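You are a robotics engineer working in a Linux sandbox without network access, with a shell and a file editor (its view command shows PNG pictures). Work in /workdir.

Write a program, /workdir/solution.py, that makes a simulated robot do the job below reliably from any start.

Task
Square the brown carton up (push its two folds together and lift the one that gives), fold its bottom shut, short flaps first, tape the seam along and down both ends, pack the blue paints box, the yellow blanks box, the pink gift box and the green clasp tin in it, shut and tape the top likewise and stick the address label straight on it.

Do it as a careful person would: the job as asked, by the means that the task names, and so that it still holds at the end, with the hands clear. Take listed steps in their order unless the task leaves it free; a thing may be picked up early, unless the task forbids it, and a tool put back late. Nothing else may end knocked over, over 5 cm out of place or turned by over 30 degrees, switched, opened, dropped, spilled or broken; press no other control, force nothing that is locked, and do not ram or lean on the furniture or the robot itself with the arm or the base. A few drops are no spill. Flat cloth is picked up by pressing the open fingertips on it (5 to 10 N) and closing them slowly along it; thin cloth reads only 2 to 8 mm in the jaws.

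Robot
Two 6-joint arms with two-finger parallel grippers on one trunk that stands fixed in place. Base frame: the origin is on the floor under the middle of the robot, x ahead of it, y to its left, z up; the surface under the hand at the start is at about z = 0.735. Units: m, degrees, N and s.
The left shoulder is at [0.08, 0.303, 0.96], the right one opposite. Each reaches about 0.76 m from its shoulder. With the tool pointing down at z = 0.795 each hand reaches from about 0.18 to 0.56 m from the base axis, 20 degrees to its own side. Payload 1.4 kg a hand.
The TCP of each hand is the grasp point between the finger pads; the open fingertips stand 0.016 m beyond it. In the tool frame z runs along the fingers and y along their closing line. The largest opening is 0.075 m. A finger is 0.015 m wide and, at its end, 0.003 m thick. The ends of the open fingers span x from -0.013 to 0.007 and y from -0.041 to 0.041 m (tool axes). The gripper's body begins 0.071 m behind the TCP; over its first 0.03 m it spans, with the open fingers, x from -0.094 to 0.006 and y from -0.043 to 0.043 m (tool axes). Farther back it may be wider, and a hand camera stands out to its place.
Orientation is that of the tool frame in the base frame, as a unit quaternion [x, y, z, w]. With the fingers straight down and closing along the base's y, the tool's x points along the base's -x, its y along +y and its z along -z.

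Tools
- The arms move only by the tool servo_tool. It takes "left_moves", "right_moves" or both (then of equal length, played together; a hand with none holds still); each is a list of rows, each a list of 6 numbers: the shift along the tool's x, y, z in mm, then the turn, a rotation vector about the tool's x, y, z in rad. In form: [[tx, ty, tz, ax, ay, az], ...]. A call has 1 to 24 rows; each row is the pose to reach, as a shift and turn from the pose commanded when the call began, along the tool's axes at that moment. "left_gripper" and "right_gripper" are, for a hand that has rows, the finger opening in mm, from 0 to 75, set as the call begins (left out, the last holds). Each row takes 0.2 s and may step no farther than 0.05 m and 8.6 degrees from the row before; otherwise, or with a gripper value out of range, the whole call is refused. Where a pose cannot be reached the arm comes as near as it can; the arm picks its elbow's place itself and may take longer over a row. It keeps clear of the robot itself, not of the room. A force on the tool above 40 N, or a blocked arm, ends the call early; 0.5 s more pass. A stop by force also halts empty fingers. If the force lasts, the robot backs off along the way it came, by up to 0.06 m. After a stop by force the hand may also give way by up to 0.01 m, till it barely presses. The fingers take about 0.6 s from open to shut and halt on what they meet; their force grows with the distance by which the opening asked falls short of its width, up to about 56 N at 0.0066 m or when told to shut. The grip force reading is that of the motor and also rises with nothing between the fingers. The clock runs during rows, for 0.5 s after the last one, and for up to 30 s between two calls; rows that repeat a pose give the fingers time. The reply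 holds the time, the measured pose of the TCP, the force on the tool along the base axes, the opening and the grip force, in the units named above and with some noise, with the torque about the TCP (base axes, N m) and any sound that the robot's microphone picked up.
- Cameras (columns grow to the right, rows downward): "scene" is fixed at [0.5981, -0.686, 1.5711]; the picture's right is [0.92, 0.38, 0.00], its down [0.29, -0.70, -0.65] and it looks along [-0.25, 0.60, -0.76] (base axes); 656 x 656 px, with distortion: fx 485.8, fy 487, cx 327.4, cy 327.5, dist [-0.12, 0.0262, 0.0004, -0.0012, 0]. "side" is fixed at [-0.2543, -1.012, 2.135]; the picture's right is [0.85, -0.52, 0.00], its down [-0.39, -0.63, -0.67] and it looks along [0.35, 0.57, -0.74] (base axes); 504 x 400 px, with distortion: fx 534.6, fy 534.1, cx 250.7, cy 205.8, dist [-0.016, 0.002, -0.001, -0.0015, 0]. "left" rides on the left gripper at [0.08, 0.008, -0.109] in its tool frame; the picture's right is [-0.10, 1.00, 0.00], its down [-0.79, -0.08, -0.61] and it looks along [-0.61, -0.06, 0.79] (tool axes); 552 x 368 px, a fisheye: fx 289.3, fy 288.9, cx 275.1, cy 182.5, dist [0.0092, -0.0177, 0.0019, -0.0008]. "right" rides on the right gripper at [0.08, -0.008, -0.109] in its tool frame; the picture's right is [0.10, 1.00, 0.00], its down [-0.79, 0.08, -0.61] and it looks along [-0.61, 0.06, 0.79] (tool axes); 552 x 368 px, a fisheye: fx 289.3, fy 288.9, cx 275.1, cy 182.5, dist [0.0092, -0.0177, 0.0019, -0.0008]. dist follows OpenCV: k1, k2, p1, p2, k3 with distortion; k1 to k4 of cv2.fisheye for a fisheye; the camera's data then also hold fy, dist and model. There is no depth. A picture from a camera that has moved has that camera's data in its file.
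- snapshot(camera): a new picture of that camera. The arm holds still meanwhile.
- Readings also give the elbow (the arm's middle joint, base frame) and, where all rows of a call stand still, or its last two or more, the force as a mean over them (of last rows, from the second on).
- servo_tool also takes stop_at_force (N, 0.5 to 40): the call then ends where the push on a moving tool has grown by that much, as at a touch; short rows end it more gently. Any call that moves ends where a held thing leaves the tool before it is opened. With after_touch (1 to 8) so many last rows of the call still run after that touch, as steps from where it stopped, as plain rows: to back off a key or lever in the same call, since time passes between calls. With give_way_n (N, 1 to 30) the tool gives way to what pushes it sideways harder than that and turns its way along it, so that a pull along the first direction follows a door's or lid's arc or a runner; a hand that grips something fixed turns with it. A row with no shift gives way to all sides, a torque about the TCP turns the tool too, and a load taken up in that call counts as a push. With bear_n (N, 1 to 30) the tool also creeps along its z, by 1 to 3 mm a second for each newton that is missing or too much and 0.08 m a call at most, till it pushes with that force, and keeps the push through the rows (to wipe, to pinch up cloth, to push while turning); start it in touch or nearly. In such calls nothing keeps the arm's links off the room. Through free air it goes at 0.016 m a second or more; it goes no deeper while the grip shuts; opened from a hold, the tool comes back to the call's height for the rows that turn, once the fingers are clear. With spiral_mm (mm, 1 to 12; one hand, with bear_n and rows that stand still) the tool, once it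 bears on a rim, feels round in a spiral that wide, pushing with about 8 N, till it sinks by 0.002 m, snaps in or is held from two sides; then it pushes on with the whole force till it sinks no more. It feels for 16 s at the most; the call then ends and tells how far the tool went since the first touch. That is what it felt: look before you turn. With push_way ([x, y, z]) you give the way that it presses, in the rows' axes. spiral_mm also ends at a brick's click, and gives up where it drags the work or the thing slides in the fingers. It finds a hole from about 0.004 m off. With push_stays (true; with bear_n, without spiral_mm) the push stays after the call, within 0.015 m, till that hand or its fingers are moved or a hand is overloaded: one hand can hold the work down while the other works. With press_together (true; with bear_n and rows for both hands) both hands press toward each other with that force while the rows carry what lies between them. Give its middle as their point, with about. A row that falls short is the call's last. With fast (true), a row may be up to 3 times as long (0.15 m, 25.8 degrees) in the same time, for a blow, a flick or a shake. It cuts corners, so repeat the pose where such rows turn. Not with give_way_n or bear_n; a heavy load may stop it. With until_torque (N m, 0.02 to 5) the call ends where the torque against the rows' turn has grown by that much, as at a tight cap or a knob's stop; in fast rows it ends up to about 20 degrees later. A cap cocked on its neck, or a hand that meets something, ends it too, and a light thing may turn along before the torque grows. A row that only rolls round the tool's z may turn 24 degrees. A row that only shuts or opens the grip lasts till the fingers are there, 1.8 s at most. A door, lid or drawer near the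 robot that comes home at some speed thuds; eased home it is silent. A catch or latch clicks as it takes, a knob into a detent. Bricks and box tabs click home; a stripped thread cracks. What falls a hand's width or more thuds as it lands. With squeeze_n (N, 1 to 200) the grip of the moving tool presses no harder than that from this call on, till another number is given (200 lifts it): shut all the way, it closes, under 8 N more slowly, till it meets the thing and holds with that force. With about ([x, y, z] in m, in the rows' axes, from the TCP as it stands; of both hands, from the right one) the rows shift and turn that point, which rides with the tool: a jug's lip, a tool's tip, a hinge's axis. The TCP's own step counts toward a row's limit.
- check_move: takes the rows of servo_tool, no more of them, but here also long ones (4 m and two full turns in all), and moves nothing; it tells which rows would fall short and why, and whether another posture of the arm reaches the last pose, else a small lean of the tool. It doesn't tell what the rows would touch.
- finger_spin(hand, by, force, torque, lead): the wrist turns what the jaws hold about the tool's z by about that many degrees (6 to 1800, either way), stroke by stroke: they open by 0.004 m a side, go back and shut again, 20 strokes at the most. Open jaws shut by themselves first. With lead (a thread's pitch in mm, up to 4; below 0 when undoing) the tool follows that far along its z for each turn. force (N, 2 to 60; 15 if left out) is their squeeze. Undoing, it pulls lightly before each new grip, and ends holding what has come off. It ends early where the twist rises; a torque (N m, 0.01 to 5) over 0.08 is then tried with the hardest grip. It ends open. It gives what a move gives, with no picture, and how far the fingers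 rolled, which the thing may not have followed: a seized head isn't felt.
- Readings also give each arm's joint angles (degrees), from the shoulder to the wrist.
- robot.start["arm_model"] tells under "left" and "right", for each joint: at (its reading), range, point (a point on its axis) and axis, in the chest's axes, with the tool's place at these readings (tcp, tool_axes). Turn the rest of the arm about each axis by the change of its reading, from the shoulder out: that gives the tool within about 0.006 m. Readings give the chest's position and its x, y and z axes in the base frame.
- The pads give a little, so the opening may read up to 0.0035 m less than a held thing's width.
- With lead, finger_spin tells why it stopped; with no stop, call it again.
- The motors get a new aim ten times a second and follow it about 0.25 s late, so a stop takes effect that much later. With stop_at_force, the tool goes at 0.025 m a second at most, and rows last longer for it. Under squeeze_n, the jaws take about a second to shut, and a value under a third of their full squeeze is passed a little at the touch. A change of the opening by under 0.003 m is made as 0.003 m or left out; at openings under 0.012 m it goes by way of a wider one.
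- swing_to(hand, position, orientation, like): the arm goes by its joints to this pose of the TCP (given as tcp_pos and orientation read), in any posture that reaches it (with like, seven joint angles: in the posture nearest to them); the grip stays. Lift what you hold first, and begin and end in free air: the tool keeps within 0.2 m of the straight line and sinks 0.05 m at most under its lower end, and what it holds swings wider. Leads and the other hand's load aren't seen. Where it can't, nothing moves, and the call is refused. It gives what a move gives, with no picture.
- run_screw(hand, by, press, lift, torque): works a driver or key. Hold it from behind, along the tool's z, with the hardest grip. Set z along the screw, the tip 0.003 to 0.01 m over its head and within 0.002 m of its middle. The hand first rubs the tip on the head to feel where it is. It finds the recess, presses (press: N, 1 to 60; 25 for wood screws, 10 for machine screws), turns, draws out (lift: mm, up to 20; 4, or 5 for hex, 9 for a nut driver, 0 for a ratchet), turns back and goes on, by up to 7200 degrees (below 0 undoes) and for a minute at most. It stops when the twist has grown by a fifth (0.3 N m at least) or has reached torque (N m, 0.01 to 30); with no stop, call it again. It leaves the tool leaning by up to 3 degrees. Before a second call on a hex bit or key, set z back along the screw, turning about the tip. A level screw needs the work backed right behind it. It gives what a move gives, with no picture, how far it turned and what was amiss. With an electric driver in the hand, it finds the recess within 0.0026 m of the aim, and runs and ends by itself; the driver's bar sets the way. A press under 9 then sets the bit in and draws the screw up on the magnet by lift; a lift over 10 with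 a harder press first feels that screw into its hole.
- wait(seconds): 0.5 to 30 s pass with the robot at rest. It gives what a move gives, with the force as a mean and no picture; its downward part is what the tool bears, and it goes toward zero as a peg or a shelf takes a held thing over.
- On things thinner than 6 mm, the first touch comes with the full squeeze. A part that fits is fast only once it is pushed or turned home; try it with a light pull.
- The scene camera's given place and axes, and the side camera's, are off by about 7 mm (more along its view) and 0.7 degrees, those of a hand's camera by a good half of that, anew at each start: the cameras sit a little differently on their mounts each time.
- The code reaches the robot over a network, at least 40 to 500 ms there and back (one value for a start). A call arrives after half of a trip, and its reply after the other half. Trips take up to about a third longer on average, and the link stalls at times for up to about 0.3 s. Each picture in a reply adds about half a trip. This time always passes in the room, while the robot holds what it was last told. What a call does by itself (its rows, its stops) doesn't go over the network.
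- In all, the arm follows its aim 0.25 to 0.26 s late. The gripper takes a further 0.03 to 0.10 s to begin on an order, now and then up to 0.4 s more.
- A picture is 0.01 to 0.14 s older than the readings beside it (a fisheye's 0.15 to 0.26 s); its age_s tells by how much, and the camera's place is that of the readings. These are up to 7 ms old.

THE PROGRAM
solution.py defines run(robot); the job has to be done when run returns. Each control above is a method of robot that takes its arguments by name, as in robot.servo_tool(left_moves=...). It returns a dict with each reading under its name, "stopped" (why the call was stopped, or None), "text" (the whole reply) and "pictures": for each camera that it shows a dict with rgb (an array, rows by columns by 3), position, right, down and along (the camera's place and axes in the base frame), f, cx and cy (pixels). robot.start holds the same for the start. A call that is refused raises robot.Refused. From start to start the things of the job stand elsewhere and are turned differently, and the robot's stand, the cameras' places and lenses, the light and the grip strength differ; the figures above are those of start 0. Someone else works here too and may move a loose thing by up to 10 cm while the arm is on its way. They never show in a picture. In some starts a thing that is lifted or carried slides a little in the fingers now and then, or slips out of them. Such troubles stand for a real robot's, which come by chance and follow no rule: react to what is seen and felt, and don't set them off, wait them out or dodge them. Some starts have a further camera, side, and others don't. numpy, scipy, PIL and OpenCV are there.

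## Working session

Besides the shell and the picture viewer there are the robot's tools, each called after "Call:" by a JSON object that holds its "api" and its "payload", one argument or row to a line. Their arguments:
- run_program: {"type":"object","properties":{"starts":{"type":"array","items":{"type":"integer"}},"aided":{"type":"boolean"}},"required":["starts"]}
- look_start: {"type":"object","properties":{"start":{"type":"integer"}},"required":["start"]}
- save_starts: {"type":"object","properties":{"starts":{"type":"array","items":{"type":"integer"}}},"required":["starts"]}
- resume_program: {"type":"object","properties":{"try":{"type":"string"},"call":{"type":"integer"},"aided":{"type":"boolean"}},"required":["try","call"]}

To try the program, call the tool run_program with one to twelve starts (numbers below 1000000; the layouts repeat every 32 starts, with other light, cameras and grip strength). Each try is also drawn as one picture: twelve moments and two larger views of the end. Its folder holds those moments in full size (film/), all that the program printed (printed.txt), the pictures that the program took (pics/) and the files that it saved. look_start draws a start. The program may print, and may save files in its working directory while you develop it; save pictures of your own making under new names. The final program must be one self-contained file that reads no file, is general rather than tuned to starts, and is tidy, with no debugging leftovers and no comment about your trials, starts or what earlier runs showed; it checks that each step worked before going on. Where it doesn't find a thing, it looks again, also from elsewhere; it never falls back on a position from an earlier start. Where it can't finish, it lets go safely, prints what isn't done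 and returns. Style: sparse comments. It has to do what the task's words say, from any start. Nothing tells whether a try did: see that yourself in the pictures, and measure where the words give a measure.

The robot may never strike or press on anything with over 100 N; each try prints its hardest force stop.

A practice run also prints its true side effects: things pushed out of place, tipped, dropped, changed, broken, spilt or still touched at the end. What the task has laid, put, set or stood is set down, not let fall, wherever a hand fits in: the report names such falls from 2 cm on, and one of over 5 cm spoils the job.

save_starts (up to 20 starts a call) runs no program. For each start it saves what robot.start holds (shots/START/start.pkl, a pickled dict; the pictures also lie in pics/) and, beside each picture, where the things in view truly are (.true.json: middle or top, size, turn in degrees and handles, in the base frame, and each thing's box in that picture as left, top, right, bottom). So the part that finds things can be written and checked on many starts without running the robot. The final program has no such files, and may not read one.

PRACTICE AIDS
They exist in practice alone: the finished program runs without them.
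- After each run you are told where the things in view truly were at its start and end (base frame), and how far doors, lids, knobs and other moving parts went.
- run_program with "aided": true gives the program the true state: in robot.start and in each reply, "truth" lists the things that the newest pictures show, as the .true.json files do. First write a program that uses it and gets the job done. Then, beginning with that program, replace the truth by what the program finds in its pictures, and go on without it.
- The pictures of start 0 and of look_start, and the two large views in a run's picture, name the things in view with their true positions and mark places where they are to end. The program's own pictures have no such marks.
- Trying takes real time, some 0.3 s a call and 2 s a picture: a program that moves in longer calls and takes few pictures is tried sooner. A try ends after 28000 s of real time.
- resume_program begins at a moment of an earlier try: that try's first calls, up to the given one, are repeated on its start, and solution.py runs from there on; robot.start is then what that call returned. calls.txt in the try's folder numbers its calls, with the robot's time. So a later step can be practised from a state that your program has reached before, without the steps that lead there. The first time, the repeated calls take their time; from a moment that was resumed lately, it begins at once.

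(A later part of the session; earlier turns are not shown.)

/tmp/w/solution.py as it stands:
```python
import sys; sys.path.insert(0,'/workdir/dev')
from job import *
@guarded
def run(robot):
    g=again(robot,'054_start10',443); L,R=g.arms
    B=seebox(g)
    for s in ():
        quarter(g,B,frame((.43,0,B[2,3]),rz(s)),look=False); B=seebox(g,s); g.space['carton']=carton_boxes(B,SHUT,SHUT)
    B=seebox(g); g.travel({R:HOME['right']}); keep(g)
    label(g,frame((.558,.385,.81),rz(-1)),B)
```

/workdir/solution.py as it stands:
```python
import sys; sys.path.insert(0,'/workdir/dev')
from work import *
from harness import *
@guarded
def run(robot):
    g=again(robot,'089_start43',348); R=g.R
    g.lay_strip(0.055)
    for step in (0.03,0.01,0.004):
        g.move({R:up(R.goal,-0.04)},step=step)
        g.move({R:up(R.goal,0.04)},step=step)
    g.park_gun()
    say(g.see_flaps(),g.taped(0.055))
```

```bash
cd /workdir && cat dev/seal.py
```

```text
from setup import *

TOP, ROLLER_RADIUS, SEAM_SPAN, LONG_RADIUS = 0.053, 0.012, 0.042, 0.057
END = HALF_LONG + CARD / 2
# A folded long flap that nothing holds springs back to less than this angle.
SPRUNG = 66


def hinge(B, wall):
    """The frame of an upper flap's crease, x outward and z up, by the heading of its wall in the carton's frame."""
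    return B @ frame(R=rz(wall)) @ frame((HALF_SHORT, 0, 0.051) if wall % 180 else (HALF_LONG, 0, 0.047))


def on_flap(H, angle, radius, along, gap):
    return at(H, ry(-angle) @ vec(gap, along, radius))


def inward(H, angle):
    return -H[:3, :3] @ ry(-angle)[:, 0]


def on_short(B, arm, angle, gap=0.003, radius=None):
    H = hinge(B, 90 - 90 * arm.side)
    R = ry(np.interp(angle, (130, 150, 172), (25, 8, -10))) @ down(-90 * arm.side, 5 * (arm.side < 0))
    radius = radius or np.interp(angle, (45, 120, 150), (0.06, 0.05, 0.058))
    return arm.within(tip(on_flap(H, angle, radius, 0.025 * arm.side, gap), H[:3, :3] @ R), 1)


def on_near(B, angle, gap=0.002):
    H = hinge(B, 90)
    radius = np.interp(angle, (40, 70), (LONG_RADIUS, 0.05))
    return tip(on_flap(H, angle, radius, 0.012, gap), H[:3, :3] @ down(180, np.interp(angle, (0, 90), (70, 45))))


def round_far(B, angle, ahead=0):
    return tip(on_flap(hinge(B, -90), angle, 0.05, 0.068, 0), B[:3, :3] @ rx(-angle - ahead) @ down(180, 55))


def on_far(B, angle):
    return tip(on_flap(hinge(B, -90), angle, LONG_RADIUS, 0.068, 0.002), B[:3, :3] @ down(180, 55), TIP + (0, 0.025, 0))


def on_seam(B, lean=30):
    return B @ tip((0.07, 0, TOP), down(180, lean))


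def gun_at(B, x, z, tilt):
    """The tape gun with its roller at x along the seam and z over it, and its handle tilted up from the way ahead."""
    return B @ frame((x, 0, TOP + z), ry(180 - tilt) @ rx(-90)) @ frame(-ROLLER)


def on_wall(middle, outward, arm, reach):
    """The shut fingertips against the wall that faces the heading outward."""
    n = rz(outward)[:, 0]
    return arm.within(tip(middle + n * reach, turn(np.cross(UP, n), 18) @ down(outward - 90 * arm.side + 15 * (arm.side < 0), 35)))


class Sealing(Setup):
    """Shutting and taping the flaps that are uppermost."""

    def turn_carton(self, yaw):
        """Clasp the standing carton by two fingertips, turn it towards a heading as far as the hands go and centre it on the bench."""
        B = self.box
        now = heading(B[:3, 0])
        axis = wrap(now - 95, 90) + 95
        half = (HALF_SHORT if round((now - axis) / 90) % 2 else HALF_LONG) + 0.005
        by = np.clip(wrap(yaw - now + 120) - 120, 42 - axis, 140 - axis)
        to = frame((*self.bench[:2, 3], B[2, 3]), rz(now + by))

        def clasp(s, gap=0.0, high=0.0):
            middle = up(blend(B, to, s), 0.03 + high)[:3, 3]
            return {arm: on_wall(middle, axis + s * by + 90 - 90 * arm.side, arm, half + gap) for arm in self.arms}

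        def squeeze(s, force):
            return {arm: -arm.side * force * rz(axis + s * by)[:, 0] for arm in self.arms}

        self.travel(clasp(0, 0.03, 0.06), {arm: 0 for arm in self.arms})
        self.move(clasp(0, 0.02))
        self.move(clasp(0), step=0.006, push=squeeze(0, 1))
        self.bear(squeeze(0, 5))
        self.tell('clasp', *self.arms)  #dbg
        n = 1 + int(abs(by) / 31)
        for k in range(n):
            way = [clasp(s) for s in (k + np.arange(1, 5) / 4) / n]
            self.move({arm: [poses[arm] for poses in way] for arm in self.arms}, step=0.015, swing=9, push=squeeze((k + 1) / n, 5))
            self.place_carton(blend(B, to, (k + 1) / n), self.upper, self.lower)
        self.tell('turned', *self.arms)  #dbg
        self.bear(squeeze(1, 0))
        self.move(clasp(1, 0.02))
        self.move(clasp(1, 0.03, 0.06))

    def set_straight(self, yaw, slack=1.0):
        """Bring the standing carton to the bench with this heading."""
        for _ in range(7):
            B = self.see_carton()
            if abs(wrap(heading(B[:3, 0]) - yaw)) < 7 * slack and apart(up(self.bench, B[2, 3] - TABLE), B)[0] < 0.02 * slack:
                return B
            self.turn_carton(yaw)
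        raise Failure('the carton does not turn')

    def spread_long(self):
        """Bend the long flaps outward from inside, for if they lean in they block the short ones."""
        (L, R), B = self.arms, self.set_straight(SEAM)

        def inside(angle, high=0.0):
            return {arm: arm.within(tip(on_flap(hinge(B, -90 * arm.side), angle, LONG_RADIUS, 0, -0.005) + high * UP,
                                        B[:3, :3] @ down(85 + 90 * arm.side, 55))) for arm in self.arms}

        clear = np.clip(max(self.upper[2:]) + 20, 22, 40)
        self.travel(inside(clear, 0.05), {L: 0, R: 0})
        self.move(inside(clear), step=0.015)
        self.move(inside(-5), step=0.008)
        for force in (2, 3.5, 5, 6.5, 8):
            self.move(inside(-18), step=0.008, rows=2, push={arm: -arm.side * force * B[:3, 1] for arm in self.arms})
            self.tell(('spread', force), L, R)  #dbg
            if (L.lag - R.lag) @ B[:3, 1] < 0.004:
                break
        self.move(inside(10), step=0.012, push={L: NONE, R: NONE})
        self.move(inside(10, 0.05))
        self.place_carton(B, (*self.upper[:2], -2, -2), self.lower)

    def shut_short(self, limit):
        """Fold both short flaps in beyond level, so that they stay; limit is how far the goods let the right one go."""
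        self.spread_long()
        B, arms = self.see_carton(loose=6), self.arms
        first = {arm: min(angle, 75) for arm, angle in zip(arms, self.upper)}
        self.travel({arm: arm.within(up(on_short(B, arm, first[arm], 0.025), 0.03)) for arm in arms}, {arm: 0 for arm in arms})
        self.move({arm: on_short(B, arm, first[arm], 0.025) for arm in arms})
        self.settle(*arms)
        for angles, force in (((0, 15, 30, 45), 2), ((60, 75, 90), 2.5), ((105, 120, 135), 3), ((150,), 4.5), ((172,), 4.5)):
            ways = {arm: np.clip(angles, first[arm], most) for arm, most in zip(arms, (172, limit))}
            self.move({arm: [on_short(B, arm, a) for a in way] for arm, way in ways.items()}, step=0.01,
                      push={arm: force * inward(hinge(B, 90 - 90 * arm.side), way[-1]) for arm, way in ways.items()})
            self.tell(angles[-1], *arms)  #dbg
            if max(np.linalg.norm(arm.lag) for arm in arms) > 0.03:
                raise Failure('a short flap does not go down')
        self.move({arm: on_short(B, arm, 110, radius=0.05) for arm in arms}, step=0.015, push={arm: NONE for arm in arms})
        self.move({arm: on_short(B, arm, 80, 0.085, 0.03) for arm in arms})
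        self.shear = np.clip(self.shear, -2, 2)
        self.see_carton((94, np.interp(limit, (112, 172), (62, 94)), *self.upper[2:]), 6)

    def twist_far(self, B, start, push):
        """Break the crease of the pinched far flap by turning the hand, and hold it half folded."""
        self.move({self.L: [round_far(B, a, 3) for a in np.linspace(min(start + 10, 55), 55, 5)] + [round_far(B, 38)]},
                  step=0.008, swing=5, push={self.L: push})
        self.tell('twist', self.L)  #dbg

    def fold(self, arm, H, pose, angle, force, brace):
        """Push a long flap over, square to its face and as hard as it takes, and hold it down; the other hand keeps the carton in place."""
        def polar(p):
            x, _, z = at(inv(H), p)
            return np.degrees(np.arctan2(-x, z)), np.hypot(x, z)

        other, radius = self.other(arm), LONG_RADIUS
        rest = other.lag
        for _ in range(14):
            aim, way = min(angle + 18, 90), inward(H, angle + np.interp(angle, (15, 50), (-5, 9)))
            start = at(pose(angle), arm.contact)
            push = force * way + np.clip(np.interp(angle, (30, 60), (70, 300)) * (polar(start)[1] - radius), -3, 3) * inward(H, angle - 90)
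            self.move({arm: tip(start + way * np.radians(aim - angle) * LONG_RADIUS, pose(aim)[:3, :3], arm.contact), other: other.goal},
                      step=0.008, rows=2, push={arm: push, other: push * (-1, -1, 0) - brace * UP})
            before, (angle, radius) = angle, polar(arm.touch - (other.lag - rest) * (1, 1, 0))
            self.tell((round(force, 1), round(angle), round(radius * 1000)), arm, other)  #dbg
            if radius < 0.025 or angle > 76 and radius < 0.066 or force > 9 and 55 < angle < before + 2:
                break
            force = np.clip(force + np.clip((aim - angle - 5) / 6, -2, 2), 2, 11)
        if radius < 0.025 or angle < 55:
            raise Failure('a long flap does not go down')
        flat = shifted(pose(90), (arm.touch - at(pose(90), arm.contact)) * (1, 1, 0))
        self.move({arm: up(flat, max(0, arm.touch[2] - at(flat, arm.contact)[2] - 0.015)), other: other.goal}, rows=2,
                  push={arm: -12 * UP, other: -brace * UP})
        self.tell('flat', arm, other)  #dbg
        return arm.touch[2] - at(flat, arm.contact)[2]

    def press_far(self, B, angle):
        """Press the half folded far flap down with one finger, while the right hand holds the near one."""
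        L, R = self.arms
        L.contact = TIP + (0, 0.025, 0)
        self.move({L: on_far(B, 30), R: R.goal}, swing=5, push={L: NONE, R: -12 * UP}, jaws={L: 0.05})
        B = self.see_carton((90, 90, 90, max(28, angle - 5)), 4, shift=0.025, least=0.45)
        if self.fold(L, hinge(B, -90), lambda angle: on_far(B, angle), 30, 3, 12) > 0.007:
            # The flap's edge may be resting on the right hand's fingertips.
            self.move({L: L.goal, R: shifted(R.goal, 0.012 * B[:3, 1])}, rows=4, push={L: -11 * UP - B[:3, 1], R: 3.5 * B[:3, 1] - 11 * UP})
            self.move({L: L.goal, R: shifted(R.goal, R.lag * (1, 1, 0))}, rows=2, push={L: -11 * UP, R: -12 * UP})
            self.tell('room', L, R)  #dbg
        L.contact = TIP
        return B

    def shut_long(self, packed):
        """Fold the long flaps down, the near one against the pinched far one, and leave the left hand holding the seam."""
        L, R = self.arms
        B = self.see_carton(loose=6)
        near, far = np.clip(self.upper[2:], -15, 52)
        pinning = R.within(B @ tip((-0.065, 0.02, 0.042), down(0, 45)))
        self.travel({L: L.within(round_far(B, far) @ frame((0, 0, -0.065))), R: R.within(up(pinning, 0.075)) if packed else on_near(B, near, 0.025)},
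                    {L: 0.05 if far < 25 else 0.03, R: 0 if packed else 0.07})
        self.settle(L, R)
        self.move({L: round_far(B, far), R: pinning if packed else R.goal}, step=0.012, push={R: -3 * UP * packed})
        self.grip(L, 0, rows=3)
        self.tell('pinch', L, R)  #dbg
        if not 0.0012 < L.width < 0.006:
            raise Failure('the far flap is not pinched')
        if packed:
            self.twist_far(B, far, -3 * UP)
            self.move({R: R.within(up(pinning, 0.033) @ frame((0, 0, -0.07)))}, push={R: NONE})
            self.place_carton(B, (90, 90, near, 38), self.lower)
            self.travel({R: on_near(B, near, 0.025)}, {R: 0.07})
        self.move({R: on_near(B, near)}, step=0.008)
        if abs(self.fold(R, hinge(B, 90), lambda angle: on_near(B, angle), near, 4 if near < 20 else 2, 1.5)) > 0.016:
            raise Failure('a long flap does not go down')
        if not packed:
            self.twist_far(B, far, -UP)
        B = self.press_far(B, far)
        self.move({L: on_seam(B, 55)}, rows=3, push={L: -10 * UP}, jaws={L: SEAM_SPAN})
        self.move({L: L.goal, R: R.goal}, rows=3, push={L: -13 * UP, R: NONE})
        self.move({R: shifted(R.goal, (-0.02, -0.1, 0.06))})

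    def hold_seam(self):
        """Press the long flaps down, one under each finger of the left hand, once their creases are broken."""
        L, T = self.L, on_seam(self.box)
        self.travel({L: up(T, 0.06)}, {L: 0.066})
        self.move({L: up(T, 0.018)}, step=0.008, push={L: -2 * UP})
        self.move({L: T}, rows=5, jaws={L: SEAM_SPAN}, push={L: -9 * UP})

    def lay_strip(self, stop):
        """Roll tape up the right end and along the seam to x = stop, and cut it; the left hand holds the carton until the roller nears it."""
        (L, R), B = self.arms, self.box
        X, wall, held = B[:3, 0], -END - ROLLER_RADIUS, L.goal

        def roll(x, z, tilt=112, along=0.0, lift=0.0, **options):
            goals, push = {R: gun_at(B, x, z, tilt) @ R.hold}, {R: along * X + lift * UP}
            if L.push.any():
                goals[L], push[L] = held, -along * X - 16 * UP
            self.heard = ''
            self.move(goals, push=push, **options)
            self.tell_gun(B, (x, z, tilt, along, lift))  #dbg
            return at(inv(B), R.touch) - TOP * UP

        self.travel({R: gun_at(B, wall - 0.04, 0.02, 115) @ R.hold})
        roll(wall - 0.03, -0.045)
        for depth in (0, 0.008, 0.016, 0.024, 0.032):
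            off = roll(wall + depth, -0.045, along=1, step=0.008, rows=2)[0] - wall
            if R.pressing @ X > 1.3:
                break
        else:
            raise Failure('the roller does not meet the carton')
        lever = np.cross(R.pose[:3, 2], R.touch - R.pose[:3, 3]) @ X
        self.load(R, 'gun', R.hold @ frame(R=rz(np.degrees(off / lever))))
        roll(wall - 0.006, -0.056, rows=2)
        roll(wall, -0.052, along=2, rows=2)
        roll(wall, -0.046, along=5.5, lift=0.5, rows=3)
        roll(wall, -0.012, along=5.5, lift=0.5, step=0.007)
        if 'rip' not in self.heard:
            roll(wall - 0.03, -0.012)
            raise Failure('the tape does not take hold')
        for z in (0.002, 0.008, 0.015, 0.023, 0.032):
            if roll(wall + 0.002, z, along=3.5, lift=0.5, step=0.005)[0] > wall + 0.011:
                break
        else:
            raise Failure('the roller does not get over the edge')
        x = max(at(inv(B), R.touch)[0], -0.1)
        roll(x, ROLLER_RADIUS, along=0.5, lift=-2, step=0.008)
        roll(x + 0.005, ROLLER_RADIUS, along=0.5, lift=-5.5, rows=2)
        roll(-0.02, ROLLER_RADIUS, 100, 0.5, -5.5, step=0.009)
        laid = 'rip' in self.heard
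        if stop > -0.02:
            self.bear({L: NONE}, rows=3)
            self.move({L: L.within(shifted(L.goal, 0.09 * X + 0.04 * UP))})
            self.stand_aside(at(B, TOP * UP)[None], [L])
            roll(stop, ROLLER_RADIUS, 90, 0.5, -5.5, step=0.009)
        roll(stop + 0.003, ROLLER_RADIUS, 115, lift=-3)
        roll(stop + 0.003, ROLLER_RADIUS, 126, lift=-3)
        roll(stop - 0.02, 0.09, 110)
        if not laid:
            raise Failure('the tape does not run')

    def tell_gun(self, B, what):  #dbg
        say(self.robot.n, 'roll', vec(*what) * (1000, 1000, 1, 1, 1), 'at', ((at(inv(B), self.R.touch) - TOP * UP) * 1000).round(0), 'P', (self.R.pressing @ B[:3, :3]).round(1), self.heard, self.robot.gun(self.R, B))  #dbg

    def tape_end(self, stop, packed=False):
        """Lay one strip from the right end, after shutting the long flaps if they stand open."""
        self.park_gun()
        shut = self.see_flaps()
        self.set_straight(SEAM, 1.6)
        if min(self.upper[2:]) < 38:
            self.shut_long(packed)
        else:
            self.hold_seam()
        self.move({self.L: on_seam(self.box)}, rows=3, push={self.L: -16 * UP})
        self.tell('hold', self.L)  #dbg
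        self.place_carton(self.box, SHUT, self.lower)
        if abs(self.L.lag[2]) > 0.012 or not (shut or self.held_shut()):
            raise Failure('the long flaps are not shut')
        self.see_carton(shift=0.02, least=0.45)
        self.spot = self.park
        self.take(self.R, 'gun', FOR_TAPING)
        self.checkpoint('gun')  #dbg
        self.lay_strip(stop)
        self.park_gun()
        if self.L.push.any():
            self.bear({self.L: NONE})
            self.move({self.L: up(self.L.goal, 0.04)})
        if not self.see_flaps():
            raise Failure('the tape does not hold the flaps')
        if not self.taped(stop):
            raise Failure('the tape does not cover the seam')
        self.rub_down([self.box @ frame((x, 0, TOP)) for x in (-0.082, -0.092, -0.102)], 0.026)

    def taped(self, stop):
        """Whether the fixed cameras show tape over the seam as far as x = stop, and down the right end if that faces them."""
        pics, across = self.overview(), (-0.058, 0.058, -0.006, 0.006)
        seam, end = grid(np.linspace(-0.098, stop, 12), across, TOP), grid(TOP - vec(0.015, 0.022, 0.029), across, -END)[..., ::-1]
        for P, outward, least in ((at(self.box, seam), UP, 0.05), (at(self.box, end), -self.box[:3, 0], 0.015)):
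            verdicts = []
            for pic in pics:
                sight = pic.T[:3, 3] - P[0, 0]
                shown = pic.shows(P.reshape(-1, 3)).reshape(-1, 4).all(1) & (unit(sight) @ outward > 0.25)
                depth = np.linalg.norm(sample(pic.chroma, pic.pixel(P)), axis=2)[shown]
                gain = depth[:, 2:].min(1) - depth[:, :2].min(1)
                say('  tape', (gain * 100).round())  #dbg
                verdicts += [np.mean(gain > least) > 0.6] if len(gain) > 2 else []
            if verdicts and not any(verdicts):
                return False
        return True

    def rub_down(self, spots, width):
        """Press the right hand's fingertips on these spots, one after another."""
        R = self.R
        poses = [R.within(spot @ tip(NONE, down(0, 35))) for spot in spots]
        if apart(R.goal, poses[0])[0] > 0.1:
            self.travel({R: R.within(up(poses[0], 0.04))}, {R: width})
        for T in poses:
            self.move({R: [up(T, 0.012), T]}, step=0.012, jaws={R: width})
            self.bear({R: -6 * UP})
            self.move({R: up(T, 0.012)}, rows=2, push={R: NONE})
        self.move({R: R.within(up(R.goal, 0.03))})

    def flap_fits(self, pics, shift, reaches=(9, 6, 4, 3, 2.5)):
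        """The standing carton with each long flap as it was or sprung back; in the last fit they are folded farthest."""
        shape, fits = carton_shape(lambda x: planar(x, self.box[2, 3]), self.lower), []
        for near, far in itertools.product(*[(45, 90) if angle > SPRUNG else (0, 45) for angle in self.upper[2:]]):
            x = np.r_[self.box[:2, 3], heading(self.box[:3, 0]), self.shear, self.upper[:2], near, far]
            x = seek(pics, shape, x, shift, np.arange(-3, 4) * shift * 100)
            for k in (6, 7):
                angles = (90,) if x[k] == 90 else x[k] + np.arange(-20, 21, 8)
                x = max((np.r_[x[:k], angle, x[k + 1:]] for angle in angles), key=lambda x: likeness(pics, shape, x))
            fits.append(Fit(pics, shape, x, (0.03, 0.03, 10, 2, 5, 5, 5, 5), reaches))
        say('  flaps', *['%d,%d:%.2f/%d' % (*f.x[6:], f.support, f.count) for f in fits])  #dbg
        return fits

    def see_flaps(self):
        """Find the standing carton and tell whether its long flaps stay shut."""
        self.stand_aside(filling(self.space['carton'])[:, :3], self.arms)
        x = max(self.flap_fits(self.overview(), 0.06), key=lambda fit: fit.support + (fit.count - np.abs(fit.x[4:] - self.upper).sum()) / 2000).x
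        self.place_carton(planar(x, self.box[2, 3]), x[4:], self.lower)
        self.see_carton(loose=5)
        shut = min(self.upper[2:]) > SPRUNG
        if shut:
            self.place_carton(self.box, SHUT, self.lower)
        return shut

    def held_shut(self):
        """Whether the hands' cameras show both long flaps lying flat."""
        supports = sum(vec(*(fit.support for fit in self.flap_fits([self.look(arm.name)], 0.03, (14, 9, 6, 4, 3, 2.5)))) for arm in self.arms)
        return supports[-1] > supports.max() - 0.18

    def seal(self, packed):
        """Shut the flaps that are uppermost and tape them with two strips that overlap, one from each end."""
        self.attempt(self.shut_short, 112 if packed else 172, tries=4)
        self.checkpoint('short')  #dbg
        self.attempt(self.tape_end, 0.055, packed, tries=4)
        self.checkpoint('strip')  #dbg
        self.attempt(self.set_straight, SEAM - 180)
        self.place_carton(self.box @ frame(R=rz(180)), SHUT, self.lower)
        self.checkpoint('round')  #dbg
        self.attempt(self.tape_end, -0.02, tries=4)
```

```bash
cd /workdir && cp -r dev old/dev9 && python3 tools/build.py dbg && cat solution.py && cat tools/st.sh tools/lg.sh
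```

```text
import sys; sys.path.insert(0,'/workdir/dev')
import work
from harness import guarded
run=guarded(work.run)
#!/bin/bash
for d in /workdir/runs/${1}*/; do echo "== $(basename $d)"; grep "^!!\|FAILED\|real time\|^STOP\|  label\|  feeder\|  not \|leant\|^slide" $d/log.txt | cut -c1-${2:-150} | uniq -c | head -${3:-16}; grep "  inside" $d/log.txt | awk '{printf "%s %d ",$2,$3}'; grep -E "^[0-9]+ carton" $d/log.txt | grep -m1 -oE "\[ *-?[0-9]+\. +-?[0-9]+\. +0\. +0\. +0\. +0\.\]" >/dev/null; echo; done
#!/bin/bash
# lg.sh RUN [from-pattern] [width]
f=$(ls -d /workdir/runs/${1}*/ | head -1)log.txt
sed -n "/${2:-.}/,\$p" $f | grep -v "^  File\|^    \|^$\|^Traceback\|^rig.Fail\|^During" | sed -E 's/ (bwk|lw|rw|lbf|rbf)=[0-9.]+//g; s/np.float64//g; s/  +/ /g; s/\. / /g; s/\.\]/]/g; s/\[ /[/g; s/ t90//' | awk '/out of reach/{if(++k>2)next} !/out of reach/{k=0} {print}' | cut -c1-${3:-190} | head -${4:-90}
```

Call:
{"api": "run_program", "payload": {
  "starts": [238,240,244,245],
  "aided": true
}}

```text
start 238: the program ran to its end; ended at 528 s after 278 calls; force stops 4, the hardest at 58 N; side effects: none; picture: runs/099_start238/film.png
truly, at the start (base frame, m): blue paints box middle [0.406, 0.406, 0.754], turned -120.0 degrees; brown carton inside top [0.406, 0.082, 0.813], turned -100.0 degrees; yellow blanks box middle [0.3, 0.365, 0.752], turned -73.0 degrees; pink gift box middle [0.38, 0.259, 0.749], turned 30.0 degrees; green clasp tin middle [0.337, -0.492, 0.752], turned 91.0 degrees; address label middle [0.628, 0.213, 0.81], turned -99.0 degrees; brown carton back bottom flap middle [0.337, -0.058, 0.746], turned to 0.0 degrees (shut 90.0, open 0.0); brown carton right bottom flap middle [0.335, -0.093, 0.739], turned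 to -0.0 degrees (shut 90.0, open 0.0); brown carton back wall middle [0.424, -0.073, 0.746], turned to 178.0 degrees (shut 90.0, open 0.0); brown carton front bottom flap middle [0.362, 0.09, 0.737], turned to 0.0 degrees (shut 90.0, open 0.0); brown carton left bottom flap middle [0.372, 0.124, 0.743], turned to 0.0 degrees (shut 90.0, open 0.0); brown carton right wall middle [0.418, -0.108, 0.739], turned to 2.0 degrees (shut 90.0, open 0.0); brown carton left wall middle [0.456, 0.109, 0.743], turned to 2.0 degrees (shut 90.0, open 0.0); brown carton back top flap middle [0.512, -0.088, 0.746], turned to 0.0 degrees (shut 90.0, open 0.0); brown carton right top flap middle [0.502, -0.122, 0.739], turned to -0.0 degrees (shut 90.0, open 0.0); brown carton left top flap middle [0.539, 0.095, 0.743], turned to 0.0 degrees (shut 90.0, open 0.0)
truly, at the end (base frame, m): brown carton middle [0.419, 0.058, 0.737], turned -69.0 degrees; blue paints box middle [0.406, 0.406, 0.754], turned -120.0 degrees; brown carton inside top [0.377, 0.042, 0.813], turned -69.0 degrees; yellow blanks box middle [0.3, 0.365, 0.752], turned -73.0 degrees; pink gift box middle [0.378, 0.279, 0.749], turned -3.0 degrees; green clasp tin middle [0.337, -0.492, 0.752], turned 91.0 degrees; address label middle [0.628, 0.213, 0.81], turned -99.0 degrees; brown carton left wall middle [0.406, 0.091, 0.743], turned to 2.0 degrees (shut 90.0, open 0.0); red tape gun middle [0.429, -0.462, 0.764], turned -96.0 degrees; brown carton left bottom flap middle [0.327, 0.061, 0.743], turned to 0.0 degrees (shut 90.0, open 0.0); brown carton left top flap middle [0.485, 0.122, 0.743], turned to 0.0 degrees (shut 90.0, open 0.0); brown carton front bottom flap middle [0.336, 0.026, 0.737], turned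 to 0.1 degrees (shut 90.0, open 0.0); brown carton front top flap middle [0.502, 0.09, 0.737], turned to 0.0 degrees (shut 90.0, open 0.0); label feeder middle [0.654, 0.208, 0.772], turned -99.0 degrees; brown carton back wall middle [0.472, -0.082, 0.746], turned to 178.0 degrees (shut 90.0, open 0.0); brown carton back bottom flap middle [0.389, -0.114, 0.746], turned to 0.0 degrees (shut 90.0, open 0.0)
truly, parts that move: brown carton back bottom flap turns from 90 (shut) to 0 (open) degrees: 0 at the start, 0 to 0 on the way, 0 at the end; brown carton right bottom flap turns from 90 (shut) to 0 (open) degrees: -0 at the start, -0 to -0 on the way, -0 at the end; brown carton back wall turns from 90 (shut) to 0 (open) degrees: 178 at the start, 178 to 178 on the way, 178 at the end; brown carton front bottom flap turns from 90 (shut) to 0 (open) degrees: 0 at the start, 0 to 0.1 on the way, 0.1 at the end; brown carton left bottom flap turns from 90 (shut) to 0 (open) degrees: 0 at the start, 0 to 0 on the way, 0 at the end; brown carton right wall turns from 90 (shut) to 0 (open) degrees: 2 at the start, 2 to 2 on the way, 2 at the end; brown carton left wall turns from 90 (shut) to 0 (open) degrees: 2 at the start, 2 to 2 on the way, 2 at the end; brown carton back top flap turns from 90 (shut) to 0 (open) degrees: 0 at the start, 0 to 0 on the way, 0 at the end
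Stopped because the force on the tool passed its limit at 53 N (the readings are from after the stop). Not done: squaring the carton; shutting and taping the bottom; turning the carton upright; packing; shutting and taping the top; putting the tape gun back; labelling.

start 240: the program ran to its end; ended at 1585 s after 941 calls; force stops 0; side effects: none; picture: runs/099_start240/film.png
truly, at the start (base frame, m): brown carton middle [0.364, 0.047, 0.737], turned -86.0 degrees; blue paints box middle [0.46, 0.274, 0.754], turned 89.0 degrees; brown carton inside top [0.319, 0.044, 0.813], turned -86.0 degrees; yellow blanks box middle [0.323, 0.31, 0.752], turned -98.0 degrees; pink gift box middle [0.571, 0.095, 0.749], turned -61.0 degrees; green clasp tin middle [0.487, -0.498, 0.752], turned 5.0 degrees; address label middle [0.575, 0.291, 0.81], turned -92.0 degrees; brown carton back bottom flap middle [0.285, -0.108, 0.746], turned to 0.0 degrees (shut 90.0, open 0.0); brown carton back wall middle [0.373, -0.103, 0.746], turned to 178.0 degrees (shut 90.0, open 0.0); brown carton right bottom flap middle [0.291, -0.143, 0.739], turned to -0.0 degrees (shut 90.0, open 0.0); brown carton right wall middle [0.375, -0.138, 0.739], turned to 2.0 degrees (shut 90.0, open 0.0); brown carton front bottom flap middle [0.275, 0.041, 0.737], turned to 0.0 degrees (shut 90.0, open 0.0); brown carton back top flap middle [0.462, -0.097, 0.746], turned to 0.0 degrees (shut 90.0, open 0.0); brown carton right top flap middle [0.46, -0.133, 0.739], turned to -0.0 degrees (shut 90.0, open 0.0); brown carton left wall middle [0.362, 0.082, 0.743], turned to 2.0 degrees (shut 90.0, open 0.0); brown carton left bottom flap middle [0.277, 0.076, 0.743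], turned to 0.0 degrees (shut 90.0, open 0.0)
truly, at the end (base frame, m): brown carton middle [0.357, -0.027, 0.787], turned 113.0 degrees; address label middle [0.451, 0.011, 0.84], turned -158.0 degrees; brown carton right top flap middle [0.4, 0.07, 0.834], turned to 89.9 degrees (shut 90.0, open 0.0); brown carton right wall middle [0.385, 0.105, 0.787], turned to 90.4 degrees (shut 90.0, open 0.0); brown carton front top flap middle [0.392, -0.012, 0.838], turned to 90.1 degrees (shut 90.0, open 0.0); brown carton back top flap middle [0.464, 0.016, 0.838], turned to 90.3 degrees (shut 90.0, open 0.0); label feeder middle [0.601, 0.29, 0.772], turned -92.0 degrees; brown carton back wall middle [0.499, 0.031, 0.787], turned to 89.6 degrees (shut 90.0, open 0.0)
truly, parts that move: brown carton back bottom flap turns from 90 (shut) to 0 (open) degrees: 0 at the start, -16.2 to 90.5 on the way, 90 at the end; brown carton back wall turns from 90 (shut) to 0 (open) degrees: 178 at the start, 45 to 178 on the way, 89.6 at the end; brown carton right bottom flap turns from 90 (shut) to 0 (open) degrees: -0 at the start, -0 to 172 on the way, 89.7 at the end; brown carton right wall turns from 90 (shut) to 0 (open) degrees: 2 at the start, 2 to 135 on the way, 90.4 at the end; brown carton front bottom flap turns from 90 (shut) to 0 (open) degrees: 0 at the start, -6.5 to 90.5 on the way, 90 at the end; brown carton back top flap turns from 90 (shut) to 0 (open) degrees: 0 at the start, -12.2 to 90.4 on the way, 90.3 at the end; brown carton right top flap turns from 90 (shut) to 0 (open) degrees: -0 at the start, -0 to 112 on the way, 89.9 at the end; brown carton left wall turns from 90 (shut) to 0 (open) degrees: 2 at the start, 2 to 135 on the way, 90.4 at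 the end
The carton is packed, sealed and labelled.

start 244: the program ran to its end; ended at 1631 s after 879 calls; force stops 0; side effects: none; picture: runs/099_start244/film.png
truly, at the start (base frame, m): brown carton middle [0.423, 0.074, 0.737], turned -90.0 degrees; blue paints box middle [0.391, 0.431, 0.754], turned -175.0 degrees; brown carton inside top [0.378, 0.074, 0.813], turned -90.0 degrees; yellow blanks box middle [0.277, 0.3, 0.752], turned -70.0 degrees; pink gift box middle [0.484, 0.238, 0.749], turned -96.0 degrees; green clasp tin middle [0.284, -0.467, 0.752], turned 113.0 degrees; address label middle [0.558, 0.334, 0.81], turned -90.0 degrees; brown carton back bottom flap middle [0.334, -0.076, 0.746], turned to 0.0 degrees (shut 90.0, open 0.0); brown carton right bottom flap middle [0.338, -0.111, 0.739], turned to -0.0 degrees (shut 90.0, open 0.0); brown carton front bottom flap middle [0.334, 0.074, 0.737], turned to 0.0 degrees (shut 90.0, open 0.0); brown carton left bottom flap middle [0.338, 0.109, 0.743], turned to 0.0 degrees (shut 90.0, open 0.0); brown carton back wall middle [0.423, -0.076, 0.746], turned to 178.0 degrees (shut 90.0, open 0.0); brown carton right wall middle [0.423, -0.111, 0.739], turned to 2.0 degrees (shut 90.0, open 0.0); label feeder middle [0.584, 0.334, 0.772], turned -90.0 degrees; brown carton left wall middle [0.423, 0.109, 0.743], turned to 2.0 degrees (shut 90.0, open 0.0); brown carton back top flap middle [0.512, -0.076, 0.746], turned to 0.0 degrees (shut 90.0, open 0.0)
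truly, at the end (base frame, m): brown carton middle [0.356, -0.03, 0.787], turned 114.0 degrees; address label middle [0.451, 0.008, 0.84], turned -157.0 degrees; brown carton front top flap middle [0.39, -0.015, 0.838], turned to 89.9 degrees (shut 90.0, open 0.0); brown carton back top flap middle [0.464, 0.011, 0.838], turned to 90.2 degrees (shut 90.0, open 0.0); label feeder middle [0.584, 0.334, 0.772], turned -90.0 degrees; brown carton back wall middle [0.499, 0.026, 0.787], turned to 87.8 degrees (shut 90.0, open 0.0)
truly, parts that move: brown carton back bottom flap turns from 90 (shut) to 0 (open) degrees: 0 at the start, -15.5 to 90.4 on the way, 90 at the end; brown carton right bottom flap turns from 90 (shut) to 0 (open) degrees: -0 at the start, -0 to 167.9 on the way, 89.7 at the end; brown carton front bottom flap turns from 90 (shut) to 0 (open) degrees: 0 at the start, -7.5 to 90.3 on the way, 90 at the end; brown carton left bottom flap turns from 90 (shut) to 0 (open) degrees: 0 at the start, 0 to 170.8 on the way, 89.7 at the end; brown carton back wall turns from 90 (shut) to 0 (open) degrees: 178 at the start, 45 to 178 on the way, 87.8 at the end; brown carton right wall turns from 90 (shut) to 0 (open) degrees: 2 at the start, 2 to 135 on the way, 92.2 at the end; brown carton left wall turns from 90 (shut) to 0 (open) degrees: 2 at the start, 2 to 135 on the way, 92.2 at the end; brown carton back top flap turns from 90 (shut) to 0 (open) degrees: 0 at the start, -15.6 to 90.4 on the way, 90.2 at the end
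The carton is packed, sealed and labelled.

start 245: the program ran to its end; ended at 1428 s after 889 calls; force stops 0; side effects: none; picture: runs/099_start245/film.png
truly, at the start (base frame, m): brown carton middle [0.491, -0.042, 0.737], turned -88.0 degrees; blue paints box middle [0.427, 0.341, 0.754], turned 150.0 degrees; brown carton inside top [0.447, -0.043, 0.813], turned -88.0 degrees; yellow blanks box middle [0.357, 0.15, 0.752], turned -142.0 degrees; pink gift box middle [0.465, 0.144, 0.749], turned 167.0 degrees; green clasp tin middle [0.468, -0.59, 0.752], turned 173.0 degrees; address label middle [0.615, 0.158, 0.81], turned -111.0 degrees; brown carton back bottom flap middle [0.407, -0.194, 0.746], turned to 0.0 degrees (shut 90.0, open 0.0); brown carton front bottom flap middle [0.402, -0.044, 0.737], turned to 0.0 degrees (shut 90.0, open 0.0); brown carton left bottom flap middle [0.405, -0.009, 0.743], turned to 0.0 degrees (shut 90.0, open 0.0); brown carton right bottom flap middle [0.411, -0.229, 0.739], turned to -0.0 degrees (shut 90.0, open 0.0); brown carton left wall middle [0.49, -0.007, 0.743], turned to 2.0 degrees (shut 90.0, open 0.0); brown carton back wall middle [0.495, -0.192, 0.746], turned to 178.0 degrees (shut 90.0, open 0.0); brown carton right wall middle [0.496, -0.227, 0.739], turned to 2.0 degrees (shut 90.0, open 0.0); label feeder middle [0.64, 0.149, 0.772], turned -111.0 degrees; brown carton left top flap middle [0.575, -0.004, 0.743], turned to 0.0 degrees (shut 90.0, open 0.0)
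truly, at the end (base frame, m): brown carton middle [0.353, -0.029, 0.787], turned 113.0 degrees; address label middle [0.444, 0.009, 0.84], turned -159.0 degrees; brown carton right top flap middle [0.394, 0.068, 0.834], turned to 89.9 degrees (shut 90.0, open 0.0); brown carton right wall middle [0.38, 0.103, 0.787], turned to 90.5 degrees (shut 90.0, open 0.0); brown carton front top flap middle [0.388, -0.014, 0.838], turned to 90.1 degrees (shut 90.0, open 0.0); brown carton back top flap middle [0.46, 0.015, 0.838], turned to 90.2 degrees (shut 90.0, open 0.0); brown carton back wall middle [0.495, 0.031, 0.787], turned to 89.5 degrees (shut 90.0, open 0.0)
truly, parts that move: brown carton back bottom flap turns from 90 (shut) to 0 (open) degrees: 0 at the start, -15.4 to 90.5 on the way, 90 at the end; brown carton front bottom flap turns from 90 (shut) to 0 (open) degrees: 0 at the start, -7.5 to 90.4 on the way, 90 at the end; brown carton left bottom flap turns from 90 (shut) to 0 (open) degrees: 0 at the start, 0 to 170.6 on the way, 89.7 at the end; brown carton right bottom flap turns from 90 (shut) to 0 (open) degrees: -0 at the start, -0 to 172 on the way, 89.7 at the end; brown carton left wall turns from 90 (shut) to 0 (open) degrees: 2 at the start, 2 to 135 on the way, 90.5 at the end; brown carton back wall turns from 90 (shut) to 0 (open) degrees: 178 at the start, 45 to 178 on the way, 89.5 at the end; brown carton right wall turns from 90 (shut) to 0 (open) degrees: 2 at the start, 2 to 135 on the way, 90.5 at the end; brown carton left top flap turns from 90 (shut) to 0 (open) degrees: 0 at the start, 0 to 172 on the way, 91.5 at the end
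The carton is packed, sealed and labelled.
```

```bash
cd /workdir && tools/st.sh 099 && tools/lg.sh 099_start238 . 200 70
```

```text
== 099_start238
      1 STOP stopped in row 24 (right hand): the force on the tool passed its limit at 58 N (the readings are from after the stop); the commanded pose is now 
      1 !! square_up () the force on the tool passed its limit at 58 N (the readings are from after the stop)
      1 STOP stopped in row 3 (right hand): the arm was blocked; the commanded pose is now the measured one
      1 STOP stopped in row 15 (right hand): the arm was blocked; the commanded pose is now the measured one
      1 !! square_up () the arm was blocked
      1 STOP stopped in row 24 (right hand): the force on the tool passed its limit at 40 N (the readings are from after the stop); the commanded pose is now 
      1 !! square_up () the force on the tool passed its limit at 40 N (the readings are from after the stop)
      1 STOP stopped in row 3 (right hand): the force on the tool passed its limit at 40 N (the readings are from after the stop); the commanded pose is now t
      1 STOP stopped in row 24 (right hand): the force on the tool passed its limit at 53 N (the readings are from after the stop); the commanded pose is now 
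      1 !! square_up () the force on the tool passed its limit at 53 N (the readings are from after the stop)
      1 STOP stopped in row 3 (right hand): the arm was blocked; the commanded pose is now the measured one
      1 FAILED squaring the carton the force on the tool passed its limit at 53 N (the readings are from after the stop) Traceback (most recent call last):
      1 STOP stopped in row 13 (right hand): the arm was blocked; the commanded pose is now the measured one
      1 !! move_gun (array([  0.544,  -0.33 , -11.837]),) the arm was blocked
      3 !! move_gun (array([  0.544,  -0.33 , -11.837]),) the right arm is in the way of the robot
      1 !! return_gun () the right arm is in the way of the robot

== 099_start240
      1 slide blue [-0.057 -0.07   0.   ] [-10.008  26.315 123.805   9.667   1.896  84.476]
      1 slide pink [-0.048  0.012  0.   ] [-19.012  63.133  57.71   38.899   1.577  85.502]
      1 slide pink [-0.048  0.012  0.   ] [-14.459  56.822  66.731  36.131   0.017  -0.279]
      2   not pink (array([ 0.522,  0.183, 16.589]), np.float64(0.84), 21, np.float64(0.71))
      1   not pink None
      1 slide pink [-0.087  0.022  0.   ] [-14.421  47.273  84.975  27.436   0.025  -0.302]
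      1   feeder 0.0 0.6571428571428571
      1   label [-0.    -0.025] -0.5216306137405127 1.0 88 0.9803921568627451
      1 real time 1603
blue 57 yellow 26 pink 40 green 41 
== 099_start244
      1   feeder 0.03951907413346427 1.0
      1   label [-0.001 -0.025] -0.4556798004897047 1.0 94 0.9830508474576272
      1 real time 1624
blue 68 yellow 76 pink 57 green 38 
== 099_start245
      1   [556] servo_tool None ['the right forearm leant on something, up to 4 N']
      1   [557] servo_tool None ['the right forearm leant on something, up to 4 N']
      1   feeder 0.044426176377705164 1.0
      1   label [-0.001 -0.022] -2.319814117540375 1.0 82 0.9787234042553191
      1 real time 1464
blue 70 yellow 32 pink 64 green 44 
##### finding the things 0
5 saw flat [0.423 0.009 -9.958] 0.88/155 err [-14.2 7.3 -0.2]
 sighting scene [0.424 -0.002 -9.761 0.01 0.551 0.795] 0.99 178
 sighting side [0.439 0.003 -9.427 -0.005 0.197 0.377] 1.0 64
 sighting left [0.429 0.009 -8.073 -0.002 -0.869 2.425] 0.96 282
 sighting left [0.428 -0 -8.929 -0.01 -2.08 2.336] 0.92 234
 sighting left [0.435 0.001 -6.786 -0 -2.337 2.396] 0.96 270
 sighting left [0.429 -0.002 -7.926 -0.002 -2.024 1.612] 0.9 246
 sighting left [0.436 0.004 -6.541 -0.001 -0.45 2.741] 0.99 285
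 sighting left [0.429 0.014 -7.916 -0.004 -1.184 1.665] 0.9 193
 sighting left [0.435 0.007 -8.108 0.001 -1.002 1.315] 0.98 297
 sighting left [0.43 -0 -8.506 -0.002 -1.307 1.986] 0.88 219
 sighting left [0.431 0.007 -7.033 -0.007 -2.534 2.809] 0.96 229
 sighting right [0.44 0.028 -4.18 0.017 3.552 -3.387] 0.95 260
 sighting right [0.446 0.027 -5.903 0.023 1.502 -3.186] 0.56 159
 sighting right [0.43 0.037 -6.322 0.024 4.145 -1.52 ] 0.98 261
 sighting right [0.45 0.015 -6.065 0.006 3.657 -6.599] 0.97 222
 sighting right [0.429 0.041 -4.597 0.008 3.648 0.202] 0.98 284
 sighting right [0.443 0.024 -5.77 0.01 4.61 -5.167] 0.96 291
 sighting right [0.475 0.052 -3.5 0.001 4.829 -4.488] 0.52 123
 sighting right [0.428 0.037 -5.097 0.006 3.742 0.867] 0.96 176
 sighting right [0.442 0.029 -4.018 0.018 3.77 -4.922] 0.97 269
73 saw flat [0.423 0.009 -10.003] 0.87/154 err [-14.1 7.3 -0.3]
 adjusted [0.432 0 -10.093] misses [1.1 1 1 0.7 1.3 0.5 0.9 2.8 1.1 0.7 1.2 1.4 5.2 1.9 1.5 0.6 1.2 1 1.3] prior 31.0
75 saw label [0.625 0.211 -10.3 ] 0.88/141 err [-3.4 -2.3 -1.3]
75 saw gun [0.546 -0.325 -11.881] 0.96/238 err [-4.8 -1.2 -0.9]
75 saw blue [0.404 0.404 61.738] 0.92/44 err [-1.8 -1.6 1.7]
75 saw yellow [0.296 0.365 -73.04 ] 0.78/40 err [-4 0.3 -0 ]
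75 saw pink [0.377 0.258 28.773] 0.97/33 err [-2.9 -0.8 -1.2]
75 saw green [0.331 -0.492 0 ] 1.00/62 err [-6.2 0.4 0 ]
== checkpoint 75 finding the things
##### making room 75
plan [0.44 -0.02 20 ] [0.43 -0.5 -95 ]
81 saw pink [0.376 0.261 29.207] 0.99/105 err [-4.4 1.5 -0.8]
86 took pink 0.0482 [-0.001 0.001 -0 ]
98 saw pink [0.383 0.282 -4.239] 0.98/100 err [3.6 1.1 -0.2]
101 saw pink [0.376 0.282 -4.223] 0.99/105 err [-3.2 1.3 -0.2]
106 took pink 0.0485 [0 0.001 -0.001]
118 saw pink [0.381 0.282 -3.325] 0.97/101 err [2.6 0.8 -0.3]
121 saw pink [0.375 0.283 -3.193] 0.99/105 err [-3.5 2.1 -0.2]
126 took pink 0.0485 [-0 -0.001 -0.002]
138 saw pink [0.383 0.278 -3.349] 0.99/103 err [3.6 1.5 -0.3]
141 saw pink [0.376 0.279 -3.535] 1.00/106 err [-2.8 1.8 -0.5]
147 took pink 0.0482 [0 0 -0.001]
159 saw pink [0.381 0.281 -3.137] 0.90/94 err [2.9 2.1 -0.1]
163 saw gun [0.544 -0.33 -11.837] 0.94/126 err [-7.6 -5.8 -0.8]
169 took gun 0.0218 [0 -0.001 -0.002]
181 saw gun [0.427 -0.506 -96.228] 0.63/86 err [-7.4 -6.7 -0.2]
== checkpoint 181 making room
##### squaring the carton 181
184 saw flat [0.432 0 -10.025] 1.00/238 err [-4.3 -1.2 -0.3]
195 saw flat [0.441 -0.013 20.765] 0.95/235 err [-3.9 -0.5 -0.4]
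197 carton [0.441 -0.01 ] [21 -88 0 0 0 0] 0.99/143/1.0 1.00/69/0.7 | C[0.419, 0.058, 0.737] y-69 t0
199 saw flat [0.441 -0.013 20.783] 0.96/236 err [-4 -0.5 -0.4]
 [200] servo_tool stopped in row 24 (right hand): the force on the tool passed its limit at 58 N (the readings are from after the stop); the commanded pose is now the measured one [] of 24
STOP stopped in row 24 (right hand): the force on the tool passed its limit at 58 N (the readings are from after the stop); the commanded pose is now the measured one
!! square_up () the force on the tool passed its limit at 58 N (the readings are from after the stop)
ine 257, in send
 [203] servo_tool stopped in row 3 (right hand): the arm was blocked; the commanded pose is now the measured one [] of 3
STOP stopped in row 3 (right hand): the arm was blocked; the commanded pose is now the measured one
 [206] servo_tool stopped in row 15 (right hand): the arm was blocked; the commanded pose is now the measured one [] of 15
STOP stopped in row 15 (right hand): the arm was blocked; the commanded pose is now the measured one
!! square_up () the arm was blocked
214 carton [0.441 -0.01 ] [21 -88 0 0 0 0] 1.00/144/1.0 1.00/69/0.7 | C[0.419, 0.058, 0.737] y-69 t0
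216 saw flat [0.441 -0.013 20.767] 0.94/232 err [-3.9 -0.5 -0.4]
 [217] servo_tool stopped in row 24 (right hand): the force on the tool passed its limit at 40 N (the readings are from after the stop); the commanded pose is now the measured one [] of 24
STOP stopped in row 24 (right hand): the force on the tool passed its limit at 40 N (the readings are from after the stop); the commanded pose is now the measured one
!! square_up () the force on the tool passed its limit at 40 N (the readings are from after the stop)
ine 257, in send
 [218] servo_tool stopped in row 3 (right hand): the force on the tool passed its limit at 40 N (the readings are from after the stop); the commanded pose is now the measured one [] of 3
```

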